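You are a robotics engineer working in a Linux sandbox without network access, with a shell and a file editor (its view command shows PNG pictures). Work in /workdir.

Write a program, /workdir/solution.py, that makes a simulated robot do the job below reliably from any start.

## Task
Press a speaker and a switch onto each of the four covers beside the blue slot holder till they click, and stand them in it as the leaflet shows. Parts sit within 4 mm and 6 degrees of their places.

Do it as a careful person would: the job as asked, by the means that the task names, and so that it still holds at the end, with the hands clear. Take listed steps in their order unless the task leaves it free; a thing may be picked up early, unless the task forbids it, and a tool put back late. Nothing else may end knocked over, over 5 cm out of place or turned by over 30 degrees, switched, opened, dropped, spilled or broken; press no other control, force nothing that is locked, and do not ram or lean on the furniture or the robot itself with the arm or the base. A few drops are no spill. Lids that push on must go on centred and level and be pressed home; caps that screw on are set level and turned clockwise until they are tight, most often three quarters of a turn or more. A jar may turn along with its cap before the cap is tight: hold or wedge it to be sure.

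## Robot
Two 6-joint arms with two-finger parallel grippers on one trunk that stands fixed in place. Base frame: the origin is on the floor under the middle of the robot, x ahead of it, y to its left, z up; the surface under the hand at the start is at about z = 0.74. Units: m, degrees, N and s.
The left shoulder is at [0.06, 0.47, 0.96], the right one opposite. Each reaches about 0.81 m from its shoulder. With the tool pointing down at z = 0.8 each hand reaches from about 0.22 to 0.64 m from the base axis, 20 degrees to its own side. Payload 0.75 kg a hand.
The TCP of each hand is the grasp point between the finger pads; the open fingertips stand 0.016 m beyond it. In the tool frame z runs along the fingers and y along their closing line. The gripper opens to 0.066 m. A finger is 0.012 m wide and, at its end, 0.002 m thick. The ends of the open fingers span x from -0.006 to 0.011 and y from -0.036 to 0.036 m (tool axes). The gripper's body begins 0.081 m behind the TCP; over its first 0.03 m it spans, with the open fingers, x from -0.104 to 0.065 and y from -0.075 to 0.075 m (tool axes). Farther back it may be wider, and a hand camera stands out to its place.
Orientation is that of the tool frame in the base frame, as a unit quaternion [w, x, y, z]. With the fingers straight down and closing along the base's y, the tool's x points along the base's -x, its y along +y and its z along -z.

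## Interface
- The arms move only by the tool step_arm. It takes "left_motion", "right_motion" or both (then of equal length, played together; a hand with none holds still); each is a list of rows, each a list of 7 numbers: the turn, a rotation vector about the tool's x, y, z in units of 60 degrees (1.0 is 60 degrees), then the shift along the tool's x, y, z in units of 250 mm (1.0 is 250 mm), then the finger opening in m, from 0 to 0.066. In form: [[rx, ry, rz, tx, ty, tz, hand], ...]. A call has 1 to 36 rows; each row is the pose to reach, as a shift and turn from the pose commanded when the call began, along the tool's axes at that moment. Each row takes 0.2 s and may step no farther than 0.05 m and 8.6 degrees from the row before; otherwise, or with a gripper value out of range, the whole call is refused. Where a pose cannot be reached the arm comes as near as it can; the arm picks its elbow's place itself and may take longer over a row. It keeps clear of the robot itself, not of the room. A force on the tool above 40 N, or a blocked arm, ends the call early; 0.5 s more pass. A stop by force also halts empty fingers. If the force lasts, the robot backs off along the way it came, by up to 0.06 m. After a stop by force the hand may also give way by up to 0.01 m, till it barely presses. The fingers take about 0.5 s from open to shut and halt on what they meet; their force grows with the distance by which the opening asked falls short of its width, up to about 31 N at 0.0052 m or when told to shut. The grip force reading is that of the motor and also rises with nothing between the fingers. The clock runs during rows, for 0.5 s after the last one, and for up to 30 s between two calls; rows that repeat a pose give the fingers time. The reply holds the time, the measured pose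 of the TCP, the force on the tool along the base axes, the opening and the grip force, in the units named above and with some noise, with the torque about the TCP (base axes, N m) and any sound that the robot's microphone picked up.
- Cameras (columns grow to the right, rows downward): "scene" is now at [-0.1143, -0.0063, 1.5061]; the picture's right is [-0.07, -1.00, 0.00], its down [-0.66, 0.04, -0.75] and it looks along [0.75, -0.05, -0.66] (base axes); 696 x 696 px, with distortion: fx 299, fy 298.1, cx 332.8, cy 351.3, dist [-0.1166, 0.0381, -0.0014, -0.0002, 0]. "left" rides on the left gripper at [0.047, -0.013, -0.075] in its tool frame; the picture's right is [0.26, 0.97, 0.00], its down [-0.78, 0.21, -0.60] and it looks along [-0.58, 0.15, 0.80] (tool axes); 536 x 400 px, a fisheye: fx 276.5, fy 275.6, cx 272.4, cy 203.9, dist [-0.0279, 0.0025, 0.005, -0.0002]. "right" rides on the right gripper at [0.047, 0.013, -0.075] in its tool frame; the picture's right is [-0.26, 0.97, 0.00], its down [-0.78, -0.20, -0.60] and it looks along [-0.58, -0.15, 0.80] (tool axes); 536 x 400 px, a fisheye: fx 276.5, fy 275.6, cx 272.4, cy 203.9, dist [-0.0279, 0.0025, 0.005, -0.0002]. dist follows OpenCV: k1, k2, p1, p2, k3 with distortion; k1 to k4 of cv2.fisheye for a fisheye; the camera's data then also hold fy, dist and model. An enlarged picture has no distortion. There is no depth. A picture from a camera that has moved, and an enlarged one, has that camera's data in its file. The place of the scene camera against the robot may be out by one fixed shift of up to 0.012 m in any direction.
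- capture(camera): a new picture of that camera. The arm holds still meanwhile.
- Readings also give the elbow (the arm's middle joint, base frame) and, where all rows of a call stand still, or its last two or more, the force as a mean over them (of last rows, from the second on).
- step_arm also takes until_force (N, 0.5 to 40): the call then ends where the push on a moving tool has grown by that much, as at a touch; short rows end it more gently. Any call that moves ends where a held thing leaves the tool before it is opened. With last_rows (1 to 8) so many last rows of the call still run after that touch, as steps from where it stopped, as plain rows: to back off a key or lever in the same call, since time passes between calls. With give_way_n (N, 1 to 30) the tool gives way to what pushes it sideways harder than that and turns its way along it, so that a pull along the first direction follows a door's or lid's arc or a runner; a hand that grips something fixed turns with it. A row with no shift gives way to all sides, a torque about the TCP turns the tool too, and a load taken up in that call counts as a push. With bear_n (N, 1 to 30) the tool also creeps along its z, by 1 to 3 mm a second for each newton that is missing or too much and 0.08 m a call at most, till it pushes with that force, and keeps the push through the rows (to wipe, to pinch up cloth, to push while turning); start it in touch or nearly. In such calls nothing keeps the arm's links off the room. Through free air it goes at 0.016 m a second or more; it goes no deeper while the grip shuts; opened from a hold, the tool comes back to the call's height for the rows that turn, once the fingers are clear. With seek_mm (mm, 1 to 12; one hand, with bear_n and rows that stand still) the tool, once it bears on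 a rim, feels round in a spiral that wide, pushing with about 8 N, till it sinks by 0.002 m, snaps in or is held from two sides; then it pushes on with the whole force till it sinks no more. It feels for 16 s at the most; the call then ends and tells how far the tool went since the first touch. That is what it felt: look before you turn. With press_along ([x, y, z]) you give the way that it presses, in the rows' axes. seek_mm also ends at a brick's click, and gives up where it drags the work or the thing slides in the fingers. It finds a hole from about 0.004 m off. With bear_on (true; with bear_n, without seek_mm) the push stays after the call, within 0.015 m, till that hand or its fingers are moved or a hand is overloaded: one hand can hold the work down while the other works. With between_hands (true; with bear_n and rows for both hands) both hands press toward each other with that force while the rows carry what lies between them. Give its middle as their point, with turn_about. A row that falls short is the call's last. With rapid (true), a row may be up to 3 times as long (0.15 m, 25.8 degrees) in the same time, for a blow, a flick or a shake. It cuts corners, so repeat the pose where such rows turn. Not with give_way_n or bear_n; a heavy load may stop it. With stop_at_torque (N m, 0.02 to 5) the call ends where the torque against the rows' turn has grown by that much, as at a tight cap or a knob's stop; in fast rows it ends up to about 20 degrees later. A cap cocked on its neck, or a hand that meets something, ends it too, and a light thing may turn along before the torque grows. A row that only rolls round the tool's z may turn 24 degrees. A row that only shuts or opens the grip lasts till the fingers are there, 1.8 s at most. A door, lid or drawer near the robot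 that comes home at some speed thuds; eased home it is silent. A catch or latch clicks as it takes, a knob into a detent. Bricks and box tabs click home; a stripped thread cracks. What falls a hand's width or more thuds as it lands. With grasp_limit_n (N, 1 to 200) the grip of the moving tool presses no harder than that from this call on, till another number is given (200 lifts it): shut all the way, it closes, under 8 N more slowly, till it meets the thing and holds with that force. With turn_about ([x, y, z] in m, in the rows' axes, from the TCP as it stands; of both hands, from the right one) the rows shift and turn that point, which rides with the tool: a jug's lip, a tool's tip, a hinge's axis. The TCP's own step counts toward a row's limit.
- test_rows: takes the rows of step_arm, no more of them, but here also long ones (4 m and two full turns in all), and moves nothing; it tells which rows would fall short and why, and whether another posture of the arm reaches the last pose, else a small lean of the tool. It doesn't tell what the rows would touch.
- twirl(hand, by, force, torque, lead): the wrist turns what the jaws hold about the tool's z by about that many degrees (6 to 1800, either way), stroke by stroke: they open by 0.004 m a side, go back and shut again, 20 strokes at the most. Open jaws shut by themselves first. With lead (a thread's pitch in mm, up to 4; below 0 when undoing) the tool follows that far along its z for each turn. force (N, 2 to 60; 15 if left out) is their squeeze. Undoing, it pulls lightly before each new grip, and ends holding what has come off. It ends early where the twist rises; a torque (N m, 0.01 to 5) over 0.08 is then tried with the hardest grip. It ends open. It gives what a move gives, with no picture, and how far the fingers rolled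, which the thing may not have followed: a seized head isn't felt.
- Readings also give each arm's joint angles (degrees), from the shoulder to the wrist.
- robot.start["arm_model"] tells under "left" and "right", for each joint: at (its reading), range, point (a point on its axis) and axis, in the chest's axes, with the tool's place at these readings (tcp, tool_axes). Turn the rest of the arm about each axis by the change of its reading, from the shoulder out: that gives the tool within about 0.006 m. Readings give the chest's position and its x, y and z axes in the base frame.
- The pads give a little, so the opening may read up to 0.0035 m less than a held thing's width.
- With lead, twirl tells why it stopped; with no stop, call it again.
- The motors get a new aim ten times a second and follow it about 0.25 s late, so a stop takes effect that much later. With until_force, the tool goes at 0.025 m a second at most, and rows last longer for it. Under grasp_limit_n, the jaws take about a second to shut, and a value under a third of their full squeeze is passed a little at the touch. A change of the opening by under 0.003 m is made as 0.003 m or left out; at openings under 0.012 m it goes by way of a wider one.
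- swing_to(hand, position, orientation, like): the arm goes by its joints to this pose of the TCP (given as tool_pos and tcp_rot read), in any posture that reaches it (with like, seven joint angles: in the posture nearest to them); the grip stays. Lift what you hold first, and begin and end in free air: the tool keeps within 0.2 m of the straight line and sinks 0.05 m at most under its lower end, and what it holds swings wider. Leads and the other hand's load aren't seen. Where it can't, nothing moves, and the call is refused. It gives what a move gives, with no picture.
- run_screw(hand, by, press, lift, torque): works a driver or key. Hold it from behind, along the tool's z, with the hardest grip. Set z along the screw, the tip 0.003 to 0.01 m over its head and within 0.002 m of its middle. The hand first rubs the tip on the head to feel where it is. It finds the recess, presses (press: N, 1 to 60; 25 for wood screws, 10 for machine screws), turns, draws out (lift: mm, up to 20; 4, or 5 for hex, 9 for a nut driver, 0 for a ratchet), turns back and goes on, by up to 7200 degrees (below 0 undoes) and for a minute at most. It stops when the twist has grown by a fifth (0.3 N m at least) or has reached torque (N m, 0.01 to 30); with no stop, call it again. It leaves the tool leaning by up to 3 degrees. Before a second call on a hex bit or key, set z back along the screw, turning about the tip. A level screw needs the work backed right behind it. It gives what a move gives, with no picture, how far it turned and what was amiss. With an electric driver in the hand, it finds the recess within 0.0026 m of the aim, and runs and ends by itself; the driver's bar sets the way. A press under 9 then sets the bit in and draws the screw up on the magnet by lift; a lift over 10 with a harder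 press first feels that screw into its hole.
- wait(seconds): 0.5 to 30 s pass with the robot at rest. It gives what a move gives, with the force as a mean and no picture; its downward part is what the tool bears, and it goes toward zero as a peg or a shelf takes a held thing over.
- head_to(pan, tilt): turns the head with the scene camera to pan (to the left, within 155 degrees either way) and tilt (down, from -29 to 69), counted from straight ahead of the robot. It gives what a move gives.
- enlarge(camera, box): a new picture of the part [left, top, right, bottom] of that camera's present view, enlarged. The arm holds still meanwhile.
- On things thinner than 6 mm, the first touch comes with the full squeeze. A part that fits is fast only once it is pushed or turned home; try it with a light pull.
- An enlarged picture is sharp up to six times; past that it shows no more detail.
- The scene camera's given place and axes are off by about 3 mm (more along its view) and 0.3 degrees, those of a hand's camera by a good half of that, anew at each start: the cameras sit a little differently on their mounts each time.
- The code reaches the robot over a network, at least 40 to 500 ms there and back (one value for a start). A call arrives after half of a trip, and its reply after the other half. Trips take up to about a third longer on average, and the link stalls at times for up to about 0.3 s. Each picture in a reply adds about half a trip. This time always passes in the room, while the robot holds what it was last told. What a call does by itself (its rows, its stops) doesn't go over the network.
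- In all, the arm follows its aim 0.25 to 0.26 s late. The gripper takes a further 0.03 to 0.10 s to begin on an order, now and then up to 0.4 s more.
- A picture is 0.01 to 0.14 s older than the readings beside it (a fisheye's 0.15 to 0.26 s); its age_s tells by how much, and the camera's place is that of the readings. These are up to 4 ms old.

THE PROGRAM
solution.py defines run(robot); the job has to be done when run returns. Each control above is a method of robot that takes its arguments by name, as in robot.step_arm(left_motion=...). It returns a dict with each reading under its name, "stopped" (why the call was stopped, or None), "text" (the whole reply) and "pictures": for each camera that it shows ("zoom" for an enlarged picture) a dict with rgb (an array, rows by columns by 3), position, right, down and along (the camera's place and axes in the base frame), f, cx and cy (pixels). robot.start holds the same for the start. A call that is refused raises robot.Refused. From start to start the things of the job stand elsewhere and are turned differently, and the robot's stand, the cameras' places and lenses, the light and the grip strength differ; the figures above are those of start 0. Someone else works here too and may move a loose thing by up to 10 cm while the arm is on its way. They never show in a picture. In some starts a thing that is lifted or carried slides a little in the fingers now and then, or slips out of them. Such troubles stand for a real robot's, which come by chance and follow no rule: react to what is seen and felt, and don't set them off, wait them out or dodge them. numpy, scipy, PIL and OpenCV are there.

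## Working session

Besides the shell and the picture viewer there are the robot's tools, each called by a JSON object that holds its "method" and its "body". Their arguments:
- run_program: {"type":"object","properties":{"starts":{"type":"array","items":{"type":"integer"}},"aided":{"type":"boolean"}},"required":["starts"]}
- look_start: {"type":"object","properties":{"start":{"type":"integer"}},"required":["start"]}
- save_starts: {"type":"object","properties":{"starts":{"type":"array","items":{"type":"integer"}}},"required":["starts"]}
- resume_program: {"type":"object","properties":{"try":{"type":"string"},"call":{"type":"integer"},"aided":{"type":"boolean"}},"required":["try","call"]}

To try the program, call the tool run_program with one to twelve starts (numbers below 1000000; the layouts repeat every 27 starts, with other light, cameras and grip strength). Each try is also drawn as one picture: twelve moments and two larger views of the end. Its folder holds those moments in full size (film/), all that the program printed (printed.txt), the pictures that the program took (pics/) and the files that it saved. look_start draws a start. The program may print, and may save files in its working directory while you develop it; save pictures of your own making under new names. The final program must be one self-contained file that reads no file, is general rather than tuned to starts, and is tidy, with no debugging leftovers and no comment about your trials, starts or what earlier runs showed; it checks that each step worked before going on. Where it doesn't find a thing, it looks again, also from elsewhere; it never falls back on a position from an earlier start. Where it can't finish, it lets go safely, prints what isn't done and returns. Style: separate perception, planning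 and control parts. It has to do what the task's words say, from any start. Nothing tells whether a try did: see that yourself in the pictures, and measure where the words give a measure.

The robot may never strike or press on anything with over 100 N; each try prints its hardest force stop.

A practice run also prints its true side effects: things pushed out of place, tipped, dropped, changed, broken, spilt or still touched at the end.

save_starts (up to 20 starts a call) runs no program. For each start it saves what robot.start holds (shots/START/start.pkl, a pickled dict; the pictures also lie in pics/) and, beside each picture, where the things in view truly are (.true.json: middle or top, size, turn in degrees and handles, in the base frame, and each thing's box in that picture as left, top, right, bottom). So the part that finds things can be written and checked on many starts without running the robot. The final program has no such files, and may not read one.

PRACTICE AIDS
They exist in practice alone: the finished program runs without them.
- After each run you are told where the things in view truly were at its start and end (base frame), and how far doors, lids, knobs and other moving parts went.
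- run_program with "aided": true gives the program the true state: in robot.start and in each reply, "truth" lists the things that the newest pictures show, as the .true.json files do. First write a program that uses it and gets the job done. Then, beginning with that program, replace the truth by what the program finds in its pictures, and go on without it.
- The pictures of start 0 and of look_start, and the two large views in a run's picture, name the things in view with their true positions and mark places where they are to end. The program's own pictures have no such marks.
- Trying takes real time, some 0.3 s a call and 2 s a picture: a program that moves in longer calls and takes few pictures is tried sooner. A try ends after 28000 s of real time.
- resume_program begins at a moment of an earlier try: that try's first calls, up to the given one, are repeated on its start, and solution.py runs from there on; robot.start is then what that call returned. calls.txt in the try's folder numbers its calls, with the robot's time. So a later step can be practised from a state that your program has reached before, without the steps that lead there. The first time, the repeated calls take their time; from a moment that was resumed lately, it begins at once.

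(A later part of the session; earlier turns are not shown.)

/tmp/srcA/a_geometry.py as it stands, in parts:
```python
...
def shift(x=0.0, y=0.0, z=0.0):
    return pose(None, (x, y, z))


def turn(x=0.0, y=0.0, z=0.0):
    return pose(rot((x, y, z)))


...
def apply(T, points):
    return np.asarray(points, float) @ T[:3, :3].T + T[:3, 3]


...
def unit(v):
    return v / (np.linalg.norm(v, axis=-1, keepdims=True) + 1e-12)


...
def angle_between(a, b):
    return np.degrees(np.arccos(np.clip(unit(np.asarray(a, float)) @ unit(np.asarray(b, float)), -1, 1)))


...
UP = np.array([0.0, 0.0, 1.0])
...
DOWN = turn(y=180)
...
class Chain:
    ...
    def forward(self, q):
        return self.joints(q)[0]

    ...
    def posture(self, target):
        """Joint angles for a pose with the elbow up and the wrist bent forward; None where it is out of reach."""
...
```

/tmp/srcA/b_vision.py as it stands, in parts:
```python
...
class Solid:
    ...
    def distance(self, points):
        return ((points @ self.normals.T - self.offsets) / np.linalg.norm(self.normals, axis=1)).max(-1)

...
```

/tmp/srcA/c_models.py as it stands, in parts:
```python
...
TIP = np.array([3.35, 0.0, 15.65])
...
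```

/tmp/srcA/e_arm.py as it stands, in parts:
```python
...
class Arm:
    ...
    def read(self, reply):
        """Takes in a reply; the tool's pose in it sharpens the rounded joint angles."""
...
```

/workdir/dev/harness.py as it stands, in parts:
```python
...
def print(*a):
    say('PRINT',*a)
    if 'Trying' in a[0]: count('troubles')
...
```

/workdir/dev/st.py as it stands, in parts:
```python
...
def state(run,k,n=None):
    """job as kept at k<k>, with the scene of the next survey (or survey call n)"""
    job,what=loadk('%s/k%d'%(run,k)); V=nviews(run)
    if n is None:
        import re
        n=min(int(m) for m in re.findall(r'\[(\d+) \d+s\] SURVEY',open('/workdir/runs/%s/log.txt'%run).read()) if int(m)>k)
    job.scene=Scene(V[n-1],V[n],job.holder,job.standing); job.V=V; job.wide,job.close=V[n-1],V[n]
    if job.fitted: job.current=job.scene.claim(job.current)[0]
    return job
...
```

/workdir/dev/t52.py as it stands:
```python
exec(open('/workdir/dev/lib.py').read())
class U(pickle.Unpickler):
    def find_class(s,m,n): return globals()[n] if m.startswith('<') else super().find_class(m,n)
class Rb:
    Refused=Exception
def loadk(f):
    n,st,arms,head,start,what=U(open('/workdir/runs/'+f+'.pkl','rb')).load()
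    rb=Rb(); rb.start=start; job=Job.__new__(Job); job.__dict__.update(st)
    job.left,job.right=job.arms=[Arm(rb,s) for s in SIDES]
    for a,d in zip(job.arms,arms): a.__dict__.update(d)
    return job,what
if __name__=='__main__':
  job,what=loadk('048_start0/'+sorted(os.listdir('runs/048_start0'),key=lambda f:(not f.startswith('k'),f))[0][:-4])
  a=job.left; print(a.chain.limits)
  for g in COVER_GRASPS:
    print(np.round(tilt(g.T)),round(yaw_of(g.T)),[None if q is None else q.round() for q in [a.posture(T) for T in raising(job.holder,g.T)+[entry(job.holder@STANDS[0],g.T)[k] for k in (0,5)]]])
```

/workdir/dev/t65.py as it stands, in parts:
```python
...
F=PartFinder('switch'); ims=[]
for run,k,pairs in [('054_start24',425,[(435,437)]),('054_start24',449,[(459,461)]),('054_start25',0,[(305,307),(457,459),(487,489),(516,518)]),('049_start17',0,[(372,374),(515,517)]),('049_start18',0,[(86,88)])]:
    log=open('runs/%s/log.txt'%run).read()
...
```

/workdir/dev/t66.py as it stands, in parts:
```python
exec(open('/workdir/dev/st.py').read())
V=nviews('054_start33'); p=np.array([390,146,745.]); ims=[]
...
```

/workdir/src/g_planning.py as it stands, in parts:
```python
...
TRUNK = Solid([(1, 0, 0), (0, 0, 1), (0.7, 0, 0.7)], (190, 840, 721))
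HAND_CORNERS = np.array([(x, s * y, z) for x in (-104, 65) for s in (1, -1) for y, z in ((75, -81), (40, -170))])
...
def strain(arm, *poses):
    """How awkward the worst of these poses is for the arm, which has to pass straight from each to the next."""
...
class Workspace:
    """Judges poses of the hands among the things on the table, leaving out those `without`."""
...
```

View /tmp/m.png

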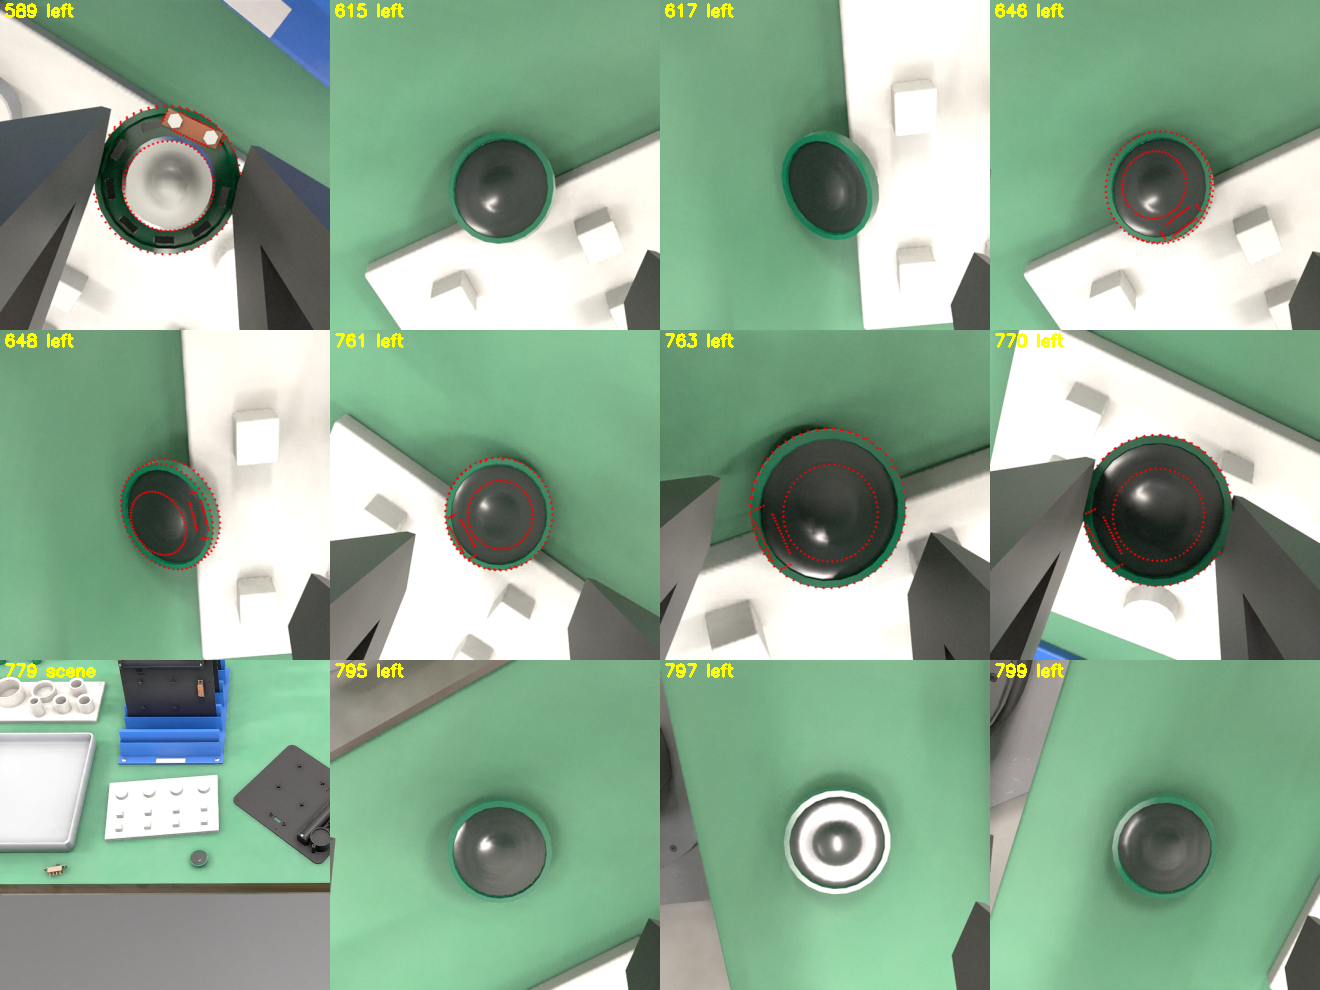

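```bash
cd /workdir; sed -n '/^class Chain/,$p' src/a_geometry.py; sed -n '/^class Templates/,/^def /p' src/b_vision.py; grep -h "robot's body" -B3 runs/0[3-5]*/log.txt | grep -v "fit \|settle\|grip" | cut -c1-230 | head -70
```

```text
class Chain:
    """Kinematics of one six-joint arm."""
    USED = [0, 1, 3, 4, 5, 6]

    def __init__(self, model, chest):
        chest = 1000 * np.asarray(chest, float)
        self.at = np.array(model["at"], float)[self.USED]
        self.limits = np.array(model["range"], float)[self.USED]
        self.points = 1000 * np.array(model["point"], float)[self.USED] + chest
        self.axes = unit(np.array(model["axis"], float)[self.USED])
        self.tool = pose(square_up(np.array(model["tool_axes"]).T), 1000 * np.array(model["tcp"]) + chest)
        tool, axes, points = self.joints(np.zeros(6))
        self.shoulder, self.wrist, self.handedness = points[1], apply(inv(tool), points[4]), np.sign(axes[0, 2])
        self.upper_arm, self.forearm = (complex(*link[::-2]) for link in (points[2] - points[1], points[4] - points[2]))

    def joints(self, q):
        """The tool's pose, and each joint's axis and a point on it."""
        T, axes, points = np.eye(4), [], []
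        for axis, point, angle in zip(self.axes, self.points, q - self.at):
            axes.append(T[:3, :3] @ axis)
            points.append(apply(T, point))
            R = rot(axis * angle)
            T = T @ pose(R, point - R @ point)
        return T @ self.tool, np.array(axes), np.array(points)

    def forward(self, q):
        return self.joints(q)[0]

    def jacobian(self, q):
        T, axes, points = self.joints(q)
        return T, np.vstack([np.radians(np.cross(axes, T[:3, 3] - points)).T, axes.T])

    def inverse(self, target, q):
        """Joint angles for a pose, nearest to q; None where it is out of reach."""
        q = np.array(q, float)
        for _ in range(40):
            T, J = self.jacobian(q)
            error = np.r_[target[:3, 3] - T[:3, 3], rotvec(target[:3, :3] @ T[:3, :3].T)]
            if np.abs(error).max() < 1e-3:
                return q
            change = np.linalg.solve(J.T @ J + 1e-4 * np.eye(6), J.T @ error)
            q += change * min(1.0, 20 / np.abs(change).max())
        return None

    def posture(self, target):
        """Joint angles for a pose with the elbow up and the wrist bent forward; None where it is out of reach."""
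        x, y, z = apply(target, self.wrist) - self.shoulder
        a, b, out = self.upper_arm, self.forearm, complex(z, np.hypot(x, y))
        cosine = (abs(out) ** 2 - abs(a) ** 2 - abs(b) ** 2) / (2 * abs(a * b))
        if abs(cosine) > 1:
            return None
        swivel, elbow = np.arctan2(y, x), np.arccos(cosine) + np.angle(a / b)
        shoulder = np.angle(out / (a + b * np.exp(1j * elbow)))
        M = rot((0, -np.degrees(shoulder + elbow), 0)) @ rot((0, 0, -np.degrees(swivel))) @ target[:3, :3]
        rolls = self.handedness * np.array([swivel, np.arctan2(M[1, 2], M[0, 2]), np.arctan2(M[2, 1], -M[2, 0])])
        return np.degrees([rolls[0], shoulder, elbow, rolls[1], np.arccos(np.clip(M[2, 2], -1, 1)), rolls[2]])

    def room(self, q):
        """Degrees left to the nearest joint limit."""
        return np.minimum(q - self.limits[:, 0], self.limits[:, 1] - q).min()

class Templates:
    """The edges of a small model as seen from all sides, or from the upper share of them, for finding it."""

    def __init__(self, model, middle, share, radius=16, grain=0.6, sides=220, rolls=32):
        self.grain, self.half = grain, int(radius / grain) + 1
        self.poses, cells, values = [], [], []
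        for k in range(int(share * sides)):
            z, a = (2 * k + 1) / sides - 1, 2.39996 * k
            side = inv(facing((np.sqrt(1 - z * z) * np.cos(a), np.sqrt(1 - z * z) * np.sin(a), z))) @ shift(*-middle)
            points, tangents = join([group[:2] for group in model(apply(inv(side), (0, 0, -140)))])
            points, tangents = apply(side, points)[:, :2] @ (1, 1j), (tangents @ side[:3, :3].T)[:, :2] @ (1, 1j)
            weights = -(tangents.conj() / (np.abs(tangents) + 1e-6)) ** 2 * np.abs(tangents)
            weights /= np.abs(weights).sum() ** 0.6 * 100 ** 0.4
            for roll in np.arange(rolls) * 360 / rolls:
                spin = np.exp(1j * np.radians(roll))
                at = np.round(points * spin / grain) + self.half * (1 + 1j)
                self.poses.append(turn(z=roll) @ side)
                cells.append(np.int32(at.imag * (2 * self.half + 1) + at.real))
                values.append(np.complex64(weights / spin ** 2))
        self.matrix = csr_matrix((np.concatenate(values), np.concatenate(cells), np.cumsum([0, *map(len, cells)])),
                                 (len(cells), (2 * self.half + 1) ** 2))

    def search(self, view, point, reach, count):
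        """The likeliest poses whose middle lies within `reach` mm of the point, unlike one another."""
        n, plane = int(reach / self.grain), shift(*point) @ facing(point - view.eye)
        fine = np.arange(-3 * (n + self.half) - 1, 3 * (n + self.half) + 2) * self.grain / 3
        image = cv2.GaussianBlur(colour(view.rectified(plane, fine, fine)), (0, 0), 1.2)[1::3, 1::3]
        windows = sliding_window_view(edge_directions(image), (2 * n + 1, 2 * n + 1)).reshape(-1, (2 * n + 1) ** 2)
        scores = (self.matrix @ windows).real
        rows, columns = self.grain * (np.array(np.divmod(scores.argmax(1), 2 * n + 1)) - n)
        return unlike((plane @ shift(columns[k], rows[k]) @ self.poses[k]
                       for k in np.argsort(-scores.max(1))[:40 * count]), count, (3, 22))


class Matches:
    """Edges of a model at the pose T, matched to one view.

    A model is a function of the eye's place that gives groups of
    (points, tangents, channel, polarity, least step), all in the model's frame.
    """

    def __init__(self, view, model, T, reach, offset):
        self.view, self.looked = view, 0
        found = [(np.zeros((0, 3)), np.zeros((0, 2)), np.zeros((0, 2)))]
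        for points, tangents, *how in model(apply(inv(T), view.eye)):
            seen = view.shows(apply(T, points))
            if seen.any():
                pixels, across, steps = find_edges(view, apply(T, points[seen]), tangents[seen] @ T[:3, :3].T,
                                                   reach, offset, *how)
                found.append((points[seen][steps > 0], pixels[steps > 0], across[steps > 0]))
                self.looked += seen.sum()
        self.points, self.pixels, self.across = join(found)

    def errors(self, T, offset):
        return ((self.view.pixels(apply(T, self.points)) + offset - self.pixels) * self.across).sum(1)


class Fit:
    """The pose T that brings a model's edges onto those in the views.

    `slack` tells how far the pose may lie from the guess, in mm along and degrees about the model's
    axes; `reaches` are the widths of the searches, and `play` how far each view may be off, in pixels.
    """

    def __init__(self, views, model, guess, slack, reaches, play=0.0):
        slack = np.asarray(slack, float)
        x = np.zeros(6 + 2 * len(views))
        for reach in reaches:
            offsets = play * x[6:].reshape(-1, 2)
            self.matches = [Matches(view, model, guess @ step(x[:6] * slack), reach, offset)
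                            for view, offset in zip(views, offsets)]

            def errors(x):
                T = guess @ step(x[:6] * slack)
                return np.concatenate([m.errors(T, play * own) for m, own in zip(self.matches, x[6:].reshape(-1, 2))])

            scale = max(0.3, reach / 5)
            for _ in range(4):
                e = errors(x)
                J = np.stack([(errors(x + 1e-3 * d) - e) * 1e3 for d in np.eye(len(x))], 1)
                weights = 1 / (scale ** 2 + e ** 2) / 4
                normal = J.T @ (J * weights[:, None]) + np.eye(len(x))
                x = x - np.linalg.solve(normal, J.T @ (e * weights) + x)
        self.T, self.offsets = guess @ step(x[:6] * slack), play * x[6:].reshape(-1, 2)
        self.hits = int((np.abs(errors(x)) < 0.7).sum())
        self.share = self.hits / max(1, sum(m.looked for m in self.matches))
        self.covariance = np.linalg.inv(normal)[:6, :6] * np.outer(slack, slack)


[3 4s] left hand would fall short: row 23, 24, 25, 26, 27 (row 23: the arm would meet the robot's body; short by 0.013 m and 0.0 degrees; no clear posture reaches the last pose from here; it does with the tool turned by [-7.0, 13.
[4 4s] left hand would fall short: row 9, 10, 11, 12, 13, 14, 15 (row 9: joint 6 at its end (1 is at the shoulder); short by 0.088 m and 1.0 degrees; no clear posture reaches the last pose from here) ['stopped', 'text', 'left hand
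[5 4s] left hand would fall short: row 19, 20, 21, 22, 23, 24, 25, 26, 27 (row 19: the arm would meet the robot's body; short by 0.004 m and 0.0 degrees; no clear posture reaches the last pose from here) ['stopped', 'text', 'left 
[46 13s] right hand would fall short: row 23, 24, 25, 26, 27 (row 23: the arm would meet the robot's body; short by 0.013 m and 0.0 degrees; no clear posture reaches the last pose from here; it does with the tool turned by [-7.0, 
[47 13s] right hand would fall short: row 21, 22, 23, 24, 25, 26, 27 (row 21: the arm would meet the robot's body; short by 0.004 m and 0.0 degrees; no clear posture reaches the last pose from here) ['stopped', 'text', 'right hand
[48 13s] right hand would fall short: row 19, 20, 21, 22, 23, 24, 25, 26, 27 (row 19: the arm would meet the robot's body; short by 0.004 m and 0.0 degrees; no clear posture reaches the last pose from here) ['stopped', 'text', 'ri
--
[46 73s] LAY left <[305. -10. 740.] 90> 54
[47 80s]   go left [258. -28. 804.] err [ 0.2  0.4 -1.4] [0.2 0.1 0.1] q [ 70.  47.  66.  -5.  66. -24.]
[48 81s] SHORT [('left hand out of reach, approached as far as the arm can', "row 4 (row 4: the arm would meet the robot's body; short by 0.004 m and 0.0 degrees)")]
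--
[151 261s]   go left [257. -27. 825.] err [ 0.7  1.1 -0.9] [ 0.3 -0.1 -0.3] q [ 70.  46.  64.  -6.  70. -25.]
[152 261s]      TRUE bare safe cover [305.  -5. 749.] 90.00 0 [0.74, 0.759]
[153 263s] SHORT [('left hand out of reach, approached as far as the arm can', "row 6 (row 6: the arm would meet the robot's body; short by 0.003 m and 0.0 degrees)")]
--
[58 97s]      TRUE bare safe cover [304.  -6. 749.] 90.00 0 [0.74, 0.759]
[59 99s]   go left [257. -29. 772.] err [-0.1 -1.  -0.4] [-0.2 -0.2  0.3] q [ 70.  51.  65.  -6.  64. -23.]
[60 101s] SHORT [('left hand out of reach, approached as far as the arm can', "row 3 (row 3: the arm would meet the robot's body; short by 0.004 m and 0.0 degrees)")]
--
[101 180s] LAY left <[305.5  -9.4 739.8] 90> 54
[102 185s]   go left [259. -30. 805.] err [-0.7  0.4 -2.2] [ 0.1 -0.2  0.2] q [ 70.  48.  64.  -5.  68. -23.]
[103 187s]   go left [259. -30. 772.] err [ 0.5  0.7 -1.6] [0.2 0.1 0.2] q [ 70.  52.  65.  -5.  65. -23.]
[104 188s] SHORT [('left hand out of reach, approached as far as the arm can', "row 2 (row 2: the arm would meet the robot's body; short by 0.003 m and 0.0 degrees)")]
--
[49 74s] LAY right <[ 300. -105.  740.] 80> 54
[50 78s]   go right [ 252. -109.  805.] err [-0.8  0.7  0.4] [-0.1 -0.1 -0.2] q [ 64.  26. 105.  -3.  46. -22.]
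[51 80s]   go right [ 252. -109.  772.] err [0.3 0.2 0.5] [-0.1  0.2 -0.3] q [ 64.  31. 105.  -3.  42. -22.]
[52 82s] SHORT [('right hand out of reach, approached as far as the arm can', "row 3 (row 3: the arm would meet the robot's body; short by 0.006 m and 0.0 degrees)")]
[54 84s]   go right [ 252. -109.  771.] err [-0.4  0.3  0.1] [-0.1  0.1  0.2] q [ 64.  31. 105.  -3.  41. -23.]
[55 86s] SHORT [('right hand out of reach, approached as far as the arm can', "row 3 (row 3: the arm would meet the robot's body; short by 0.004 m and 0.0 degrees)")]
[57 88s]   go right [ 252. -109.  770.] err [0.2 0.5 0.6] [ 0.2 -0.1  0.2] q [ 64.  31. 106.  -3.  41. -23.]
[58 90s] SHORT [('right hand out of reach, approached as far as the arm can', "row 4 (row 4: the arm would meet the robot's body; short by 0.005 m and 0.0 degrees)")]
[60 93s]   go right [ 252. -110.  769.] err [0.8 0.8 1.3] [ 0.2 -0.1 -0. ] q [ 64.  31. 106.  -3.  41. -23.]
[61 94s] SHORT [('right hand out of reach, approached as far as the arm can', "row 3 (row 3: the arm would meet the robot's body; short by 0.006 m and 0.0 degrees)")]
[63 96s] SHORT [('right hand out of reach, approached as far as the arm can', "row 3 (row 3: the arm would meet the robot's body; short by 0.004 m and 0.0 degrees)")]
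--
[176 307s] LAY right <[ 300. -105.  740.] 80> 54
[177 310s]   go right [ 252. -108.  806.] err [-0.2  0.8 -4.1] [-0.4  0.3 -0.2] q [ 64.  27. 104.  -2.  46. -23.]
[178 312s]   go right [ 252. -109.  773.] err [-0.9  0.1 -0.2] [-0.2  0.1  0.1] q [ 64.  31. 106.  -2.  41. -23.]
[179 314s] SHORT [('right hand out of reach, approached as far as the arm can', "row 3 (row 3: the arm would meet the robot's body; short by 0.005 m and 0.0 degrees)")]
[181 316s]   go right [ 252. -108.  772.] err [0.3 0.9 0.5] [ 0.3 -0.  -0.4] q [ 64.  31. 105.  -2.  41. -23.]
[182 318s] SHORT [('right hand out of reach, approached as far as the arm can', "row 3 (row 3: the arm would meet the robot's body; short by 0.004 m and 0.0 degrees)")]
[184 320s]   go right [ 253. -108.  771.] err [0.7 0.9 0.6] [ 0.2 -0.1  0.1] q [ 64.  31. 105.  -2.  41. -23.]
[185 322s] SHORT [('right hand out of reach, approached as far as the arm can', "row 3 (row 3: the arm would meet the robot's body; short by 0.004 m and 0.0 degrees)")]
[187 324s]   go right [ 253. -108.  770.] err [-0.2 -0.7  0. ] [-0.2  0.1  0.1] q [ 64.  31. 105.  -2.  41. -23.]
[188 326s] SHORT [('right hand out of reach, approached as far as the arm can', "row 3 (row 3: the arm would meet the robot's body; short by 0.004 m and 0.0 degrees)")]
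--
[314 572s] LAY right <[ 300. -105.  740.] 80> 54
[315 577s]   go right [ 252. -109.  805.] err [-1.1 -0.2  0.5] [0.  0.  0.1] q [ 64.  26. 105.  -3.  46. -22.]
[316 579s]   go right [ 252. -109.  772.] err [-0.7 -1.3 -1.4] [-0.2  0.   0.1] q [ 64.  31. 106.  -3.  41. -22.]
[317 580s] SHORT [('right hand out of reach, approached as far as the arm can', "row 3 (row 3: the arm would meet the robot's body; short by 0.003 m and 0.0 degrees)")]
[319 583s]   go right [ 252. -109.  771.] err [0.9 1.2 0.1] [ 0.3 -0.2 -0.2] q [ 64.  31. 106.  -3.  40. -22.]
[320 584s] SHORT [('right hand out of reach, approached as far as the arm can', "row 3 (row 3: the arm would meet the robot's body; short by 0.006 m and 0.0 degrees)")]
[322 586s] SHORT [('right hand out of reach, approached as far as the arm can', "row 3 (row 3: the arm would meet the robot's body; short by 0.007 m and 0.0 degrees)")]
[324 589s] SHORT [('right hand out of reach, approached as far as the arm can', "row 3 (row 3: the arm would meet the robot's body; short by 0.007 m and 0.0 degrees)")]
[326 591s] SHORT [('right hand out of reach, approached as far as the arm can', "row 3 (row 3: the arm would meet the robot's body; short by 0.009 m and 0.0 degrees)")]
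--
[359 627s]   go left [263. -82. 772.] err [-0.4  3.5 -5.6] [ 0.8  0.3 -0.2] q [ 70.  54.  62.   2.  53. 157.]
[361 631s]   go left [263. -81. 773.] err [ 0.7 -0.9  1.6] [-0.2 -0.   0. ] q [ 70.  53.  62.   2.  53. 157.]
[362 632s] SHORT [('left hand out of reach, approached as far as the arm can', "row 5 (row 5: the arm would meet the robot's body; short by 0.003 m and 0.0 degrees)")]
[364 635s]   go left [263. -82. 772.] err [ 1.1 -1.8  2.4] [-0.1 -0.1  0.1] q [ 70.  53.  61.   2.  53. 157.]
[365 636s] SHORT [('left hand out of reach, approached as far as the arm can', "row 5 (row 5: the arm would meet the robot's body; short by 0.004 m and 0.0 degrees)")]
--
[49 90s] LAY right <[ 290. -110.  740.] 80> 54
[50 95s]   go right [ 242. -114.  806.] err [-0.1  0.8  0.8] [ 0.1  0.1 -0.3] q [ 64.  24. 108.  -1.  43. -15.]
[51 98s]   go right [ 242. -114.  772.] err [-1.   1.   0.9] [-0.1 -0.  -0. ] q [ 64.  29. 108.  -2.  38. -15.]
[52 99s] SHORT [('right hand out of reach, approached as far as the arm can', "row 4 (row 4: the arm would meet the robot's body; short by 0.003 m and 0.0 degrees)")]
--
[648 1328s] EXAMINE -> True cpu 2.1
[648 1328s] plan_picking -> (4.98 left G(w13.1 o19 t0 c0.8) fit) cpu 0.2
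```

```bash
cd /workdir; cat > /tmp/t.py <<'EOF'
exec(open('/workdir/dev/st.py').read())
job=state('059_start33',775,779); sc=job.scene; L,R=job.arms
space=Workspace(sc)
print(L.chain.limits)
# trunk distances at the poses that were refused
import re
for run,calls in (('059_start33',(649,687,717,720,723,725)),('054_start24',(362,365))):
    log=open('runs/%s/log.txt'%run).read()
    for m in re.finditer(r'\[(\d+) \d+s\]   go (left|right) .* q \[(.*?)\]',log):
        if any(abs(int(m[1])-c)<=1 for c in calls):
            a=L if m[2]=='left' else R; q=np.array(m[3].replace('.',' ').split(),float); T=a.chain.forward(q); P=apply(T,HAND_CORNERS); d=TRUNK.distance(P)
            print(run,m[1],q,T[:3,3].round(),d.min().round(),P[d.argmin()].round(),HAND_CORNERS[d.argmin()],'wrist',apply(T,a.chain.wrist).round())
for lean in (0,20,35,-35,45,-45):
  held=shift(z=1.5)@turn(x=180)@turn(y=lean)@DOWN@shift(*-TIP)
  apart=angle_between(held[:3,2],-UP); across=unit(held[:3,2]*(1,1,0)+(1e-6,0,0)); upright=turn(z=-np.degrees(np.arctan2(across[1],across[0])))
  for giver,taker in ((L,R),(R,L)):
    opts=[]
    for x,y,z,heading,share in itertools.product((320,370),(-100,-25,25,100),(840,880,930),range(-90,91,30),(0.3,0.4,0.5,0.6,0.7)):
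        T=shift(x,y,z)@turn(z=heading-90*giver.sign)@turn(y=share*apart)@upright
        c=strain(giver,T@held,T@held@shift(z=-40))
        if c==np.inf: continue
        for a in (90,-90):
            g=shift(z=3.6)@turn(z=a)@DOWN@shift(*-TIP)
            c2=c+strain(taker,T@g,T@g@shift(z=-45))
            if c2<np.inf: opts.append((round(float(c2),2),x,y,z,heading,share,a,giver.posture(T@held).round(),taker.posture(T@g).round()))
    opts.sort(key=lambda o:o[0]); print(lean,round(apart),giver.side,len(opts),[o for o in opts if o[3]==840][:1],opts[:1])
EOF
python3 /tmp/t.py
```

```text
[[-175.  175.]
 [-104.   70.]
 [   2.  178.]
 [-175.  175.]
 [-105.  126.]
 [-175.  175.]]
059_start33 650 [ 76.  26. 114. -56.  45. 105.] [273. 102. 815.] -9.0 [159.  45. 831.] [ 65 -75 -81] wrist [152. 103. 974.]
059_start33 688 [ 76.  26. 115. -56.  44. 115.] [269. 106. 810.] -7.0 [164.  37. 833.] [ 65 -75 -81] wrist [151. 107. 971.]
059_start33 718 [ 76.  27. 114. -56.  44.  94.] [270. 102. 807.] -22.0 [149.  62. 818.] [ 65 -75 -81] wrist [152. 103. 967.]
059_start33 721 [ 76.  28. 113. -56.  44.  85.] [271.  98. 803.] -29.0 [146.  73. 811.] [ 65 -75 -81] wrist [153.  99. 964.]
059_start33 724 [ 76.  28. 113. -56.  44.  85.] [271.  98. 803.] -29.0 [146.  73. 811.] [ 65 -75 -81] wrist [153.  99. 964.]
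054_start24 361 [  37.   56.   55.  -11.   55. -132.] [ 567. -127.  780.] 225.0 [ 415. -160.  910.] [-104   40 -170] wrist [ 509. -131.  971.]
054_start24 364 [  37.   53.   54.  -11.   59. -133.] [ 568. -128.  814.] 233.0 [ 415. -160.  945.] [-104   40 -170] wrist [ 509. -131. 1005.]
054_start24 366 [ 65.  34.  91.  -5.  62. -12.] [260. -78. 806.] 29.0 [203.  48. 868.] [-104   75  -81] wrist [ 256.  -50. 1003.]
0 180 left 211 [(0.17, 320, 25, 840, 0, 0.5, 90, array([ 43.,  47., 115., 125.,  78.,  11.]), array([ 47.,  48., 108., 133.,  72., -74.]))] [(0.1, 320, 100, 930, 0, 0.4, 90, array([ 35.,  40., 126., 121.,  99.,   9.]), array([ 55.,  33.,  95., 111.,  35., -40.]))]
0 180 right 212 [(0.18, 320, -25, 840, 0, 0.5, -90, array([ 43.,  47., 116., 129.,  77.,  13.]), array([ 48.,  49., 108., 129.,  73., -76.]))] [(0.11, 320, -100, 930, 0, 0.4, -90, array([ 34.,  40., 126., 124.,  98.,  11.]), array([ 56.,  33.,  94., 106.,  37., -41.]))]
20 160 left 341 [(0.41, 370, -100, 840, 0, 0.6, -90, array([  52.,   47.,   82.,   93.,   35., -123.]), array([ 27.,  50., 114., 115.,  87., -77.]))] [(0.28, 370, -100, 930, 0, 0.7, -90, array([ 55.,  39.,  67.,  37.,  41., -64.]), array([ 29.,  45., 115., 122., 100., -73.]))]
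20 160 right 341 [(0.41, 370, 100, 840, 0, 0.6, 90, array([  52.,   46.,   83.,   98.,   33., -122.]), array([ 28.,  50., 114., 112.,  88., -79.]))] [(0.28, 370, 100, 930, 0, 0.7, 90, array([ 54.,  38.,  69.,  41.,  39., -62.]), array([ 30.,  45., 115., 118., 101., -75.]))]
35 145 left 418 [(0.37, 370, -100, 840, 0, 0.6, -90, array([  53.,   46.,   79.,   78.,   32., -108.]), array([ 27.,  44., 117., 112.,  77., -73.]))] [(0.1, 370, -100, 930, 30, 0.7, -90, array([64., 35., 71., -8., 31.,  1.]), array([ 25.,  49.,  91.,  91., 101., -49.]))]
35 145 right 425 [(0.37, 370, 100, 840, 0, 0.6, 90, array([  52.,   45.,   80.,   83.,   30., -107.]), array([ 28.,  44., 116., 109.,  78., -75.]))] [(0.14, 370, 100, 930, -30, 0.7, 90, array([63., 34., 72., -5., 28.,  4.]), array([ 26.,  49.,  90.,  88., 102., -51.]))]
-35 145 left 415 [(0.07, 370, 100, 840, 0, 0.4, 90, array([ 29.,  44., 116., 110.,  78.,  14.]), array([ 52.,  45.,  81.,  83.,  31., -18.]))] [(0.03, 320, -25, 880, 0, 0.3, 90, array([ 49.,  50., 106., 133.,  83.,  13.]), array([ 49.,  20., 108.,  58.,  30.,   1.]))]
-35 145 right 422 [(0.08, 370, -100, 840, 0, 0.4, -90, array([ 28.,  44., 117., 113.,  77.,  16.]), array([ 53.,  45.,  80.,  79.,  32., -19.]))] [(0.04, 320, 25, 880, 0, 0.3, -90, array([ 49.,  50., 107., 137.,  82.,  15.]), array([ 50.,  21., 107.,  54.,  32.,  -0.]))]
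45 135 left 469 [(0.28, 370, -100, 840, 0, 0.7, -90, array([ 56.,  47.,  65.,  31.,  39., -61.]), array([ 27.,  49., 115., 115.,  86., -76.]))] [(0.1, 370, -100, 930, 30, 0.7, -90, array([64., 37., 67., -8., 36.,  1.]), array([ 24.,  45.,  92.,  87.,  96., -47.]))]
45 135 right 470 [(0.28, 370, 100, 840, 0, 0.7, 90, array([ 55.,  47.,  67.,  36.,  37., -60.]), array([ 28.,  49., 114., 111.,  87., -78.]))] [(0.1, 370, 100, 930, -30, 0.7, 90, array([63., 36., 68., -4., 34.,  3.]), array([ 25.,  45.,  91.,  83.,  97., -49.]))]
-45 135 left 463 [(0.05, 370, 100, 840, 0, 0.4, 90, array([ 29.,  40., 118., 107.,  71.,  18.]), array([52., 44., 79., 72., 30., -7.]))] [(0.05, 320, -100, 880, 0, 0.3, 90, array([ 56.,  51.,  93., 135.,  66.,  19.]), array([ 42.,  12., 118.,  57.,  33.,  -4.]))]
-45 135 right 461 [(0.05, 320, -25, 840, 0, 0.3, -90, array([ 43.,  50., 115., 130.,  82.,  11.]), array([55., 31., 96., 47., 29.,  9.]))] [(0.05, 320, -25, 840, 0, 0.3, -90, array([ 43.,  50., 115., 130.,  82.,  11.]), array([55., 31., 96., 47., 29.,  9.]))]
```

```bash
cd /workdir; sed -n '1,/^class Templates/p' src/b_vision.py; cat dev/t62.py
```

```text
# ======================================================================================
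# Perception, part 1: cameras and the fitting of edge models to pictures.
# ======================================================================================

class View:
    """A picture with its lens and the pose T of its camera."""

    def __init__(self, data):
        self.rgb = np.asarray(data["rgb"], np.float32)[..., :3]
        self.f = np.array([data["f"], data.get("fy", data["f"])], float)
        self.c = np.array([data["cx"], data["cy"]], float) - 0.5
        self.lens = data.get("model")
        self.dist = np.array(data.get("dist", []), float)
        axes = square_up(np.array([data["right"], data["down"], data["along"]]).T)
        self.T = pose(axes, 1000 * np.array(data["position"], float))
        self.screens = []

    @property
    def eye(self):
        return self.T[:3, 3]

    def pixels(self, points):
        X = apply(inv(self.T), points)
        if self.lens == "fisheye":
            r = np.hypot(X[..., 0], X[..., 1]) + 1e-9
            t = np.arctan2(r, X[..., 2])
            xy = X[..., :2] * (t * np.polyval(np.r_[self.dist[::-1], 1], t * t) / r)[..., None]
        else:
            xy = X[..., :2] / np.maximum(X[..., 2:], 0.1)
            if self.dist.any():
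                k1, k2, p1, p2, k3 = self.dist
                x, y = xy[..., 0], xy[..., 1]
                r2 = x * x + y * y
                g = 1 + r2 * (k1 + r2 * (k2 + r2 * k3))
                xy = np.stack([x * g + 2 * p1 * x * y + p2 * (r2 + 2 * x * x),
                               y * g + p1 * (r2 + 2 * y * y) + 2 * p2 * x * y], -1)
        return xy * self.f + self.c

    def rays(self, pixels):
        """Directions through the pixels of a picture without distortion."""
        xy = (np.asarray(pixels, float) - self.c) / self.f
        return unit(np.concatenate([xy, np.ones_like(xy[..., :1])], -1)) @ self.T[:3, :3].T

    def on_level(self, pixels, z):
        rays = self.rays(pixels)
        return self.eye + rays * (z - self.eye[2]) / rays[..., 2:]

    def shows(self, points, border=3):
        """Which points lie in the picture with none of the screens before them."""
        uv = self.pixels(points)
        seen = ((uv > border) & (uv < np.array(self.rgb.shape[1::-1]) - 1 - border)).all(-1)
        seen &= apply(inv(self.T), points)[..., 2] > 5
        for screen in self.screens:
            seen &= ~screen.hides(self.eye, points)
        return seen

    def colours(self, pixels):
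        return np.stack([sample(self.rgb[..., k], pixels) for k in range(3)], -1)

    def rectified(self, T, xs, ys):
        """The picture as it lies on the xy plane of the pose T."""
        grid = np.stack(np.broadcast_arrays(xs[None, :], ys[:, None], 0.0), -1)
        uv = self.pixels(apply(T, grid)).astype(np.float32)
        return cv2.remap(self.rgb, uv[..., 0], uv[..., 1], cv2.INTER_LINEAR)


def sample(image, pixels):
    return map_coordinates(image, [pixels[..., 1], pixels[..., 0]], order=1, mode="nearest")


class Solid:
    """A convex body: all points with normals . point <= offsets."""

    def __init__(self, normals, offsets):
        self.normals, self.offsets = np.asarray(normals, float), np.asarray(offsets, float)

    @staticmethod
    def box(low, high):
        return Solid(np.vstack([np.eye(3), -np.eye(3)]), np.r_[high, -np.asarray(low, float)])

    @staticmethod
    def disc(centre, radius, z0, z1):
        normals = circle((0, 0, 0), 1.0, 16)[0]
        return Solid(np.vstack([normals, [0, 0, 1], [0, 0, -1]]), np.r_[normals[:, :2] @ centre + radius, z1, -z0])

    def placed(self, T):
        normals = self.normals @ T[:3, :3].T
        return Solid(normals, self.offsets + normals @ T[:3, 3])

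    def grown(self, by):
        return Solid(self.normals, self.offsets + by * np.linalg.norm(self.normals, axis=1))

    def distance(self, points):
        return ((points @ self.normals.T - self.offsets) / np.linalg.norm(self.normals, axis=1)).max(-1)

    def span(self, eye, directions):
        """Where the rays enter and leave the body, in lengths of their directions."""
        speed = directions @ self.normals.T
        t = (self.offsets - self.normals @ eye) / np.where(np.abs(speed) < 1e-9, 1e-9, speed)
        return np.where(speed <= -1e-9, t, 0).max(-1), np.where(speed > -1e-9, t, 1e9).min(-1)

    def hides(self, eye, points):
        enter, leave = self.span(eye, points - eye)
        return enter < np.minimum(leave, 1)


def segment(a, b, spacing):
    a, b = np.asarray(a, float), np.asarray(b, float)
    n = max(1, round(np.linalg.norm(b - a) / spacing))
    return a + (b - a) * ((np.arange(n) + 0.5) / n)[:, None], np.tile(unit(b - a), (n, 1))


def circle(centre, radius, n, start=0.0, end=360.0):
    a = np.radians(start + (end - start) * (np.arange(n) + 0.5) / n)
    return (centre + radius * np.c_[np.cos(a), np.sin(a), 0 * a],
            np.c_[-np.sin(a), np.cos(a), 0 * a] * np.sign(end - start))


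def join(parts):
    return tuple(np.vstack(column) for column in zip(*parts))


def distinct(points, tangents, eye, spacing):
    """The edge points that neither run toward the eye nor fall on another edge as seen from there."""
    axes = facing(eye)[:3, :2] @ (1, 1j)
    at, along = points @ axes * np.linalg.norm(eye) / np.linalg.norm(points - eye, axis=1), tangents @ axes
    kept = np.flatnonzero(np.abs(along) > 0.3)
    at, length, along = at[kept], np.abs(along[kept]), along[kept] / np.abs(along[kept])
    apart = (at[None] - at[:, None]) / along[:, None]
    same = ((np.abs(apart.imag) < 0.3 * spacing) & (np.abs(apart.real) < 0.6 * spacing * length[:, None])
            & (np.abs((along[None] / along[:, None]).imag) < 0.5))
    kept = kept[~np.triu(same, 1).any(0)]
    return points[kept], tangents[kept]


def greenness(rgb):
    return rgb[..., 1:2] - 0.75 * rgb[..., 0:1]


def blueness(rgb):
    return 200 * (rgb[..., 2:3] - rgb[..., 1:2]) / (rgb[..., 2:3] + rgb[..., 1:2] + 10)


def brightness(rgb):
    return rgb.mean(-1, keepdims=True)


def strongest_colour(rgb):
    return rgb.max(-1, keepdims=True)


def weakest_colour(rgb):
    return rgb.min(-1, keepdims=True)


def colour(rgb):
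    return rgb / np.sqrt(3)


def find_edges(view, points, tangents, reach, offset, channel=colour, polarity=0, least=4.0):
    """Looks across each model edge for the strongest step in the picture.

    Polarity +1 asks for a rise toward the outside of an outline that runs anticlockwise.
    Gives the pixels found, the directions across the edges, and the steps (0 where none).
    """
    uv = view.pixels(points) + offset
    along = unit(view.pixels(points + 0.05 * tangents) + offset - uv)
    across = np.c_[-along[:, 1], along[:, 0]]
    steps = np.arange(-reach - 3, reach + 3.01, 0.5)
    lines = uv[:, None] + steps[:, None] * across[:, None]
    profile = channel(np.mean([view.colours(lines + s * along[:, None]) for s in (-1.3, 0, 1.3)], 0))
    slope = 2 * gaussian_filter1d(profile, 2, axis=1, order=1, mode="nearest")
    slope = polarity * slope[..., 0] if polarity else np.linalg.norm(slope, axis=-1)
    peaks = (slope[:, 6:-6] >= slope[:, 5:-7]) & (slope[:, 6:-6] >= slope[:, 7:-5])
    merit = np.sqrt(np.maximum(slope[:, 6:-6], 0)) * peaks * (1 - 0.6 * (steps[6:-6] / reach) ** 2)
    rows, best = np.arange(len(uv)), merit.argmax(1) + 6
    a, b, c = (slope[rows, best + k] for k in (-1, 0, 1))
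    found = steps[best] + 0.25 * np.clip((a - c) / np.minimum(a - 2 * b + c, -1e-9), -1, 1)
    return uv + found[:, None] * across, across, b * (merit.max(1) > 0) * (b > least)


def edge_directions(image, faint=3.0):
    """The direction across the edge at each pixel, as a complex number of twice the angle and of length 0 to 1."""
    gx, gy = (cv2.Sobel(np.float32(image), cv2.CV_32F, *d, scale=0.125) for d in ((1, 0), (0, 1)))
    doubled = np.atleast_3d((gx + 1j * gy) ** 2).sum(-1)
    return np.complex64(doubled / (np.abs(doubled) + faint ** 2))


class EdgeMap:
    """The directions of a view's edges, blurred to `grain` pixels, for sliding a model over them."""

    def __init__(self, view, grain, channel=colour):
        self.view, self.grain = view, max(1.0, grain)
        image = channel(cv2.GaussianBlur(view.rgb, (0, 0), 0.5 * self.grain))
        self.directions = edge_directions(cv2.resize(image, None, fx=1 / self.grain, fy=1 / self.grain))

    def agreement(self, model, T, poses):
        """How well the model's edges, as seen at the pose T, agree with the picture at each of the poses."""
        view, directions = self.view, np.pad(self.directions, 1)
        points, tangents = join([group[:2] for group in model(apply(inv(T), view.eye))])
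        seen = view.shows(apply(T, points))
        uv, ahead = (view.pixels(apply_each(poses, p[seen])) for p in (points, points + 0.05 * tangents))
        u, v = np.moveaxis(np.int32((uv + 0.5) / self.grain + 1), -1, 0)
        found = directions[np.clip(v, 0, directions.shape[0] - 1), np.clip(u, 0, directions.shape[1] - 1)]
        return -((unit(ahead - uv) @ (1, -1j)) ** 2 * found).real.sum(1)

    def slide(self, model, T, reach):
        """Shifts the pose across the line of sight by up to `reach` mm to where the model's edges agree best.

        Gives the agreement (1 at the most) and that pose.
        """
        view = self.view
        points, tangents = join([group[:2] for group in model(apply(inv(T), view.eye))])
        points, tangents = apply(T, points), tangents @ T[:3, :3].T
        seen = view.shows(points)
        if seen.sum() < 10:
            return 0.0, T
        uv = view.pixels(points[seen])
        along = unit(view.pixels(points[seen] + 0.05 * tangents[seen]) - uv) @ (1, 1j)
        scale = view.f[0] / self.grain / apply(inv(view.T), T[:3, 3])[2]
        n = int(np.ceil(reach * scale))
        windows = sliding_window_view(np.pad(self.directions, n + 1), (2 * n + 1, 2 * n + 1))
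        u, v = np.int32((uv + 0.5) / self.grain + 1).T
        scores = -np.tensordot(np.complex64(along.conj() ** 2), windows[v, u], 1).real / len(u)
        row, column = np.unravel_index(scores.argmax(), scores.shape)
        return float(scores.max()), shift(*view.T[:3, :2] @ (column - n, row - n) / scale) @ T


def facing(direction):
    """A turn that takes z to the direction."""
    z = unit(np.asarray(direction, float))
    x = unit(np.cross((0.01, 0.02, 1) if abs(z[2]) < 0.9 else (1, 0, 0), z))
    return pose(np.c_[x, np.cross(z, x), z])


class Templates:
exec(open('/workdir/dev/st.py').read())
import re
def cases():
    out=[]
    for d in sorted(glob.glob('/workdir/runs/04[79]_*')+glob.glob('/workdir/runs/05[0-4]*')):
        for m in re.finditer(r'find (switch |speaker )?(\d+) (\d+) ([\d.]+) (\d+)',open(d+'/log.txt').read()):
            if m[1]!='speaker ': out.append((d.split('/')[-1],int(m[2]),int(m[3]),float(m[4]),int(m[5])))
    return out
_L={}
def view(run,n):
    if run not in _L: _L[run]=pickle.load(open('/workdir/runs/%s/log.pkl'%run,'rb'))
    d=_L[run][n]; v=View(dict(d['data'],rgb=cv2.imread('/workdir/runs/%s/v%d.png'%(run,n))[:,:,::-1])); v.__dict__.update({k:x for k,x in d.items() if k!='data'}); v.call=n
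    v.screens=[s.grown(.5).placed(d['tool']) for s in finger_solids(d['o'])] if 'tool' in d else []
    return v
if __name__=='__main__':
    C=cases(); print(len(C),np.histogram([c[3] for c in C],np.arange(0,1.01,.05))[0])
    ims=[]
    for c in C:
        if c[3]<0.56 and 'start24' not in c[0]:
            v=view(c[0],c[1]); im=bright(v.rgb,1.3); overlay(v,switch,v.fits[-1][1],im=im,r=22)
            ims.append(label(cv2.resize(im,(200,200),interpolation=cv2.INTER_AREA),'%s %d %.2f'%(c[0].replace('start',''),c[1],c[3])))
    print(len(ims)); save(ims,9)
```

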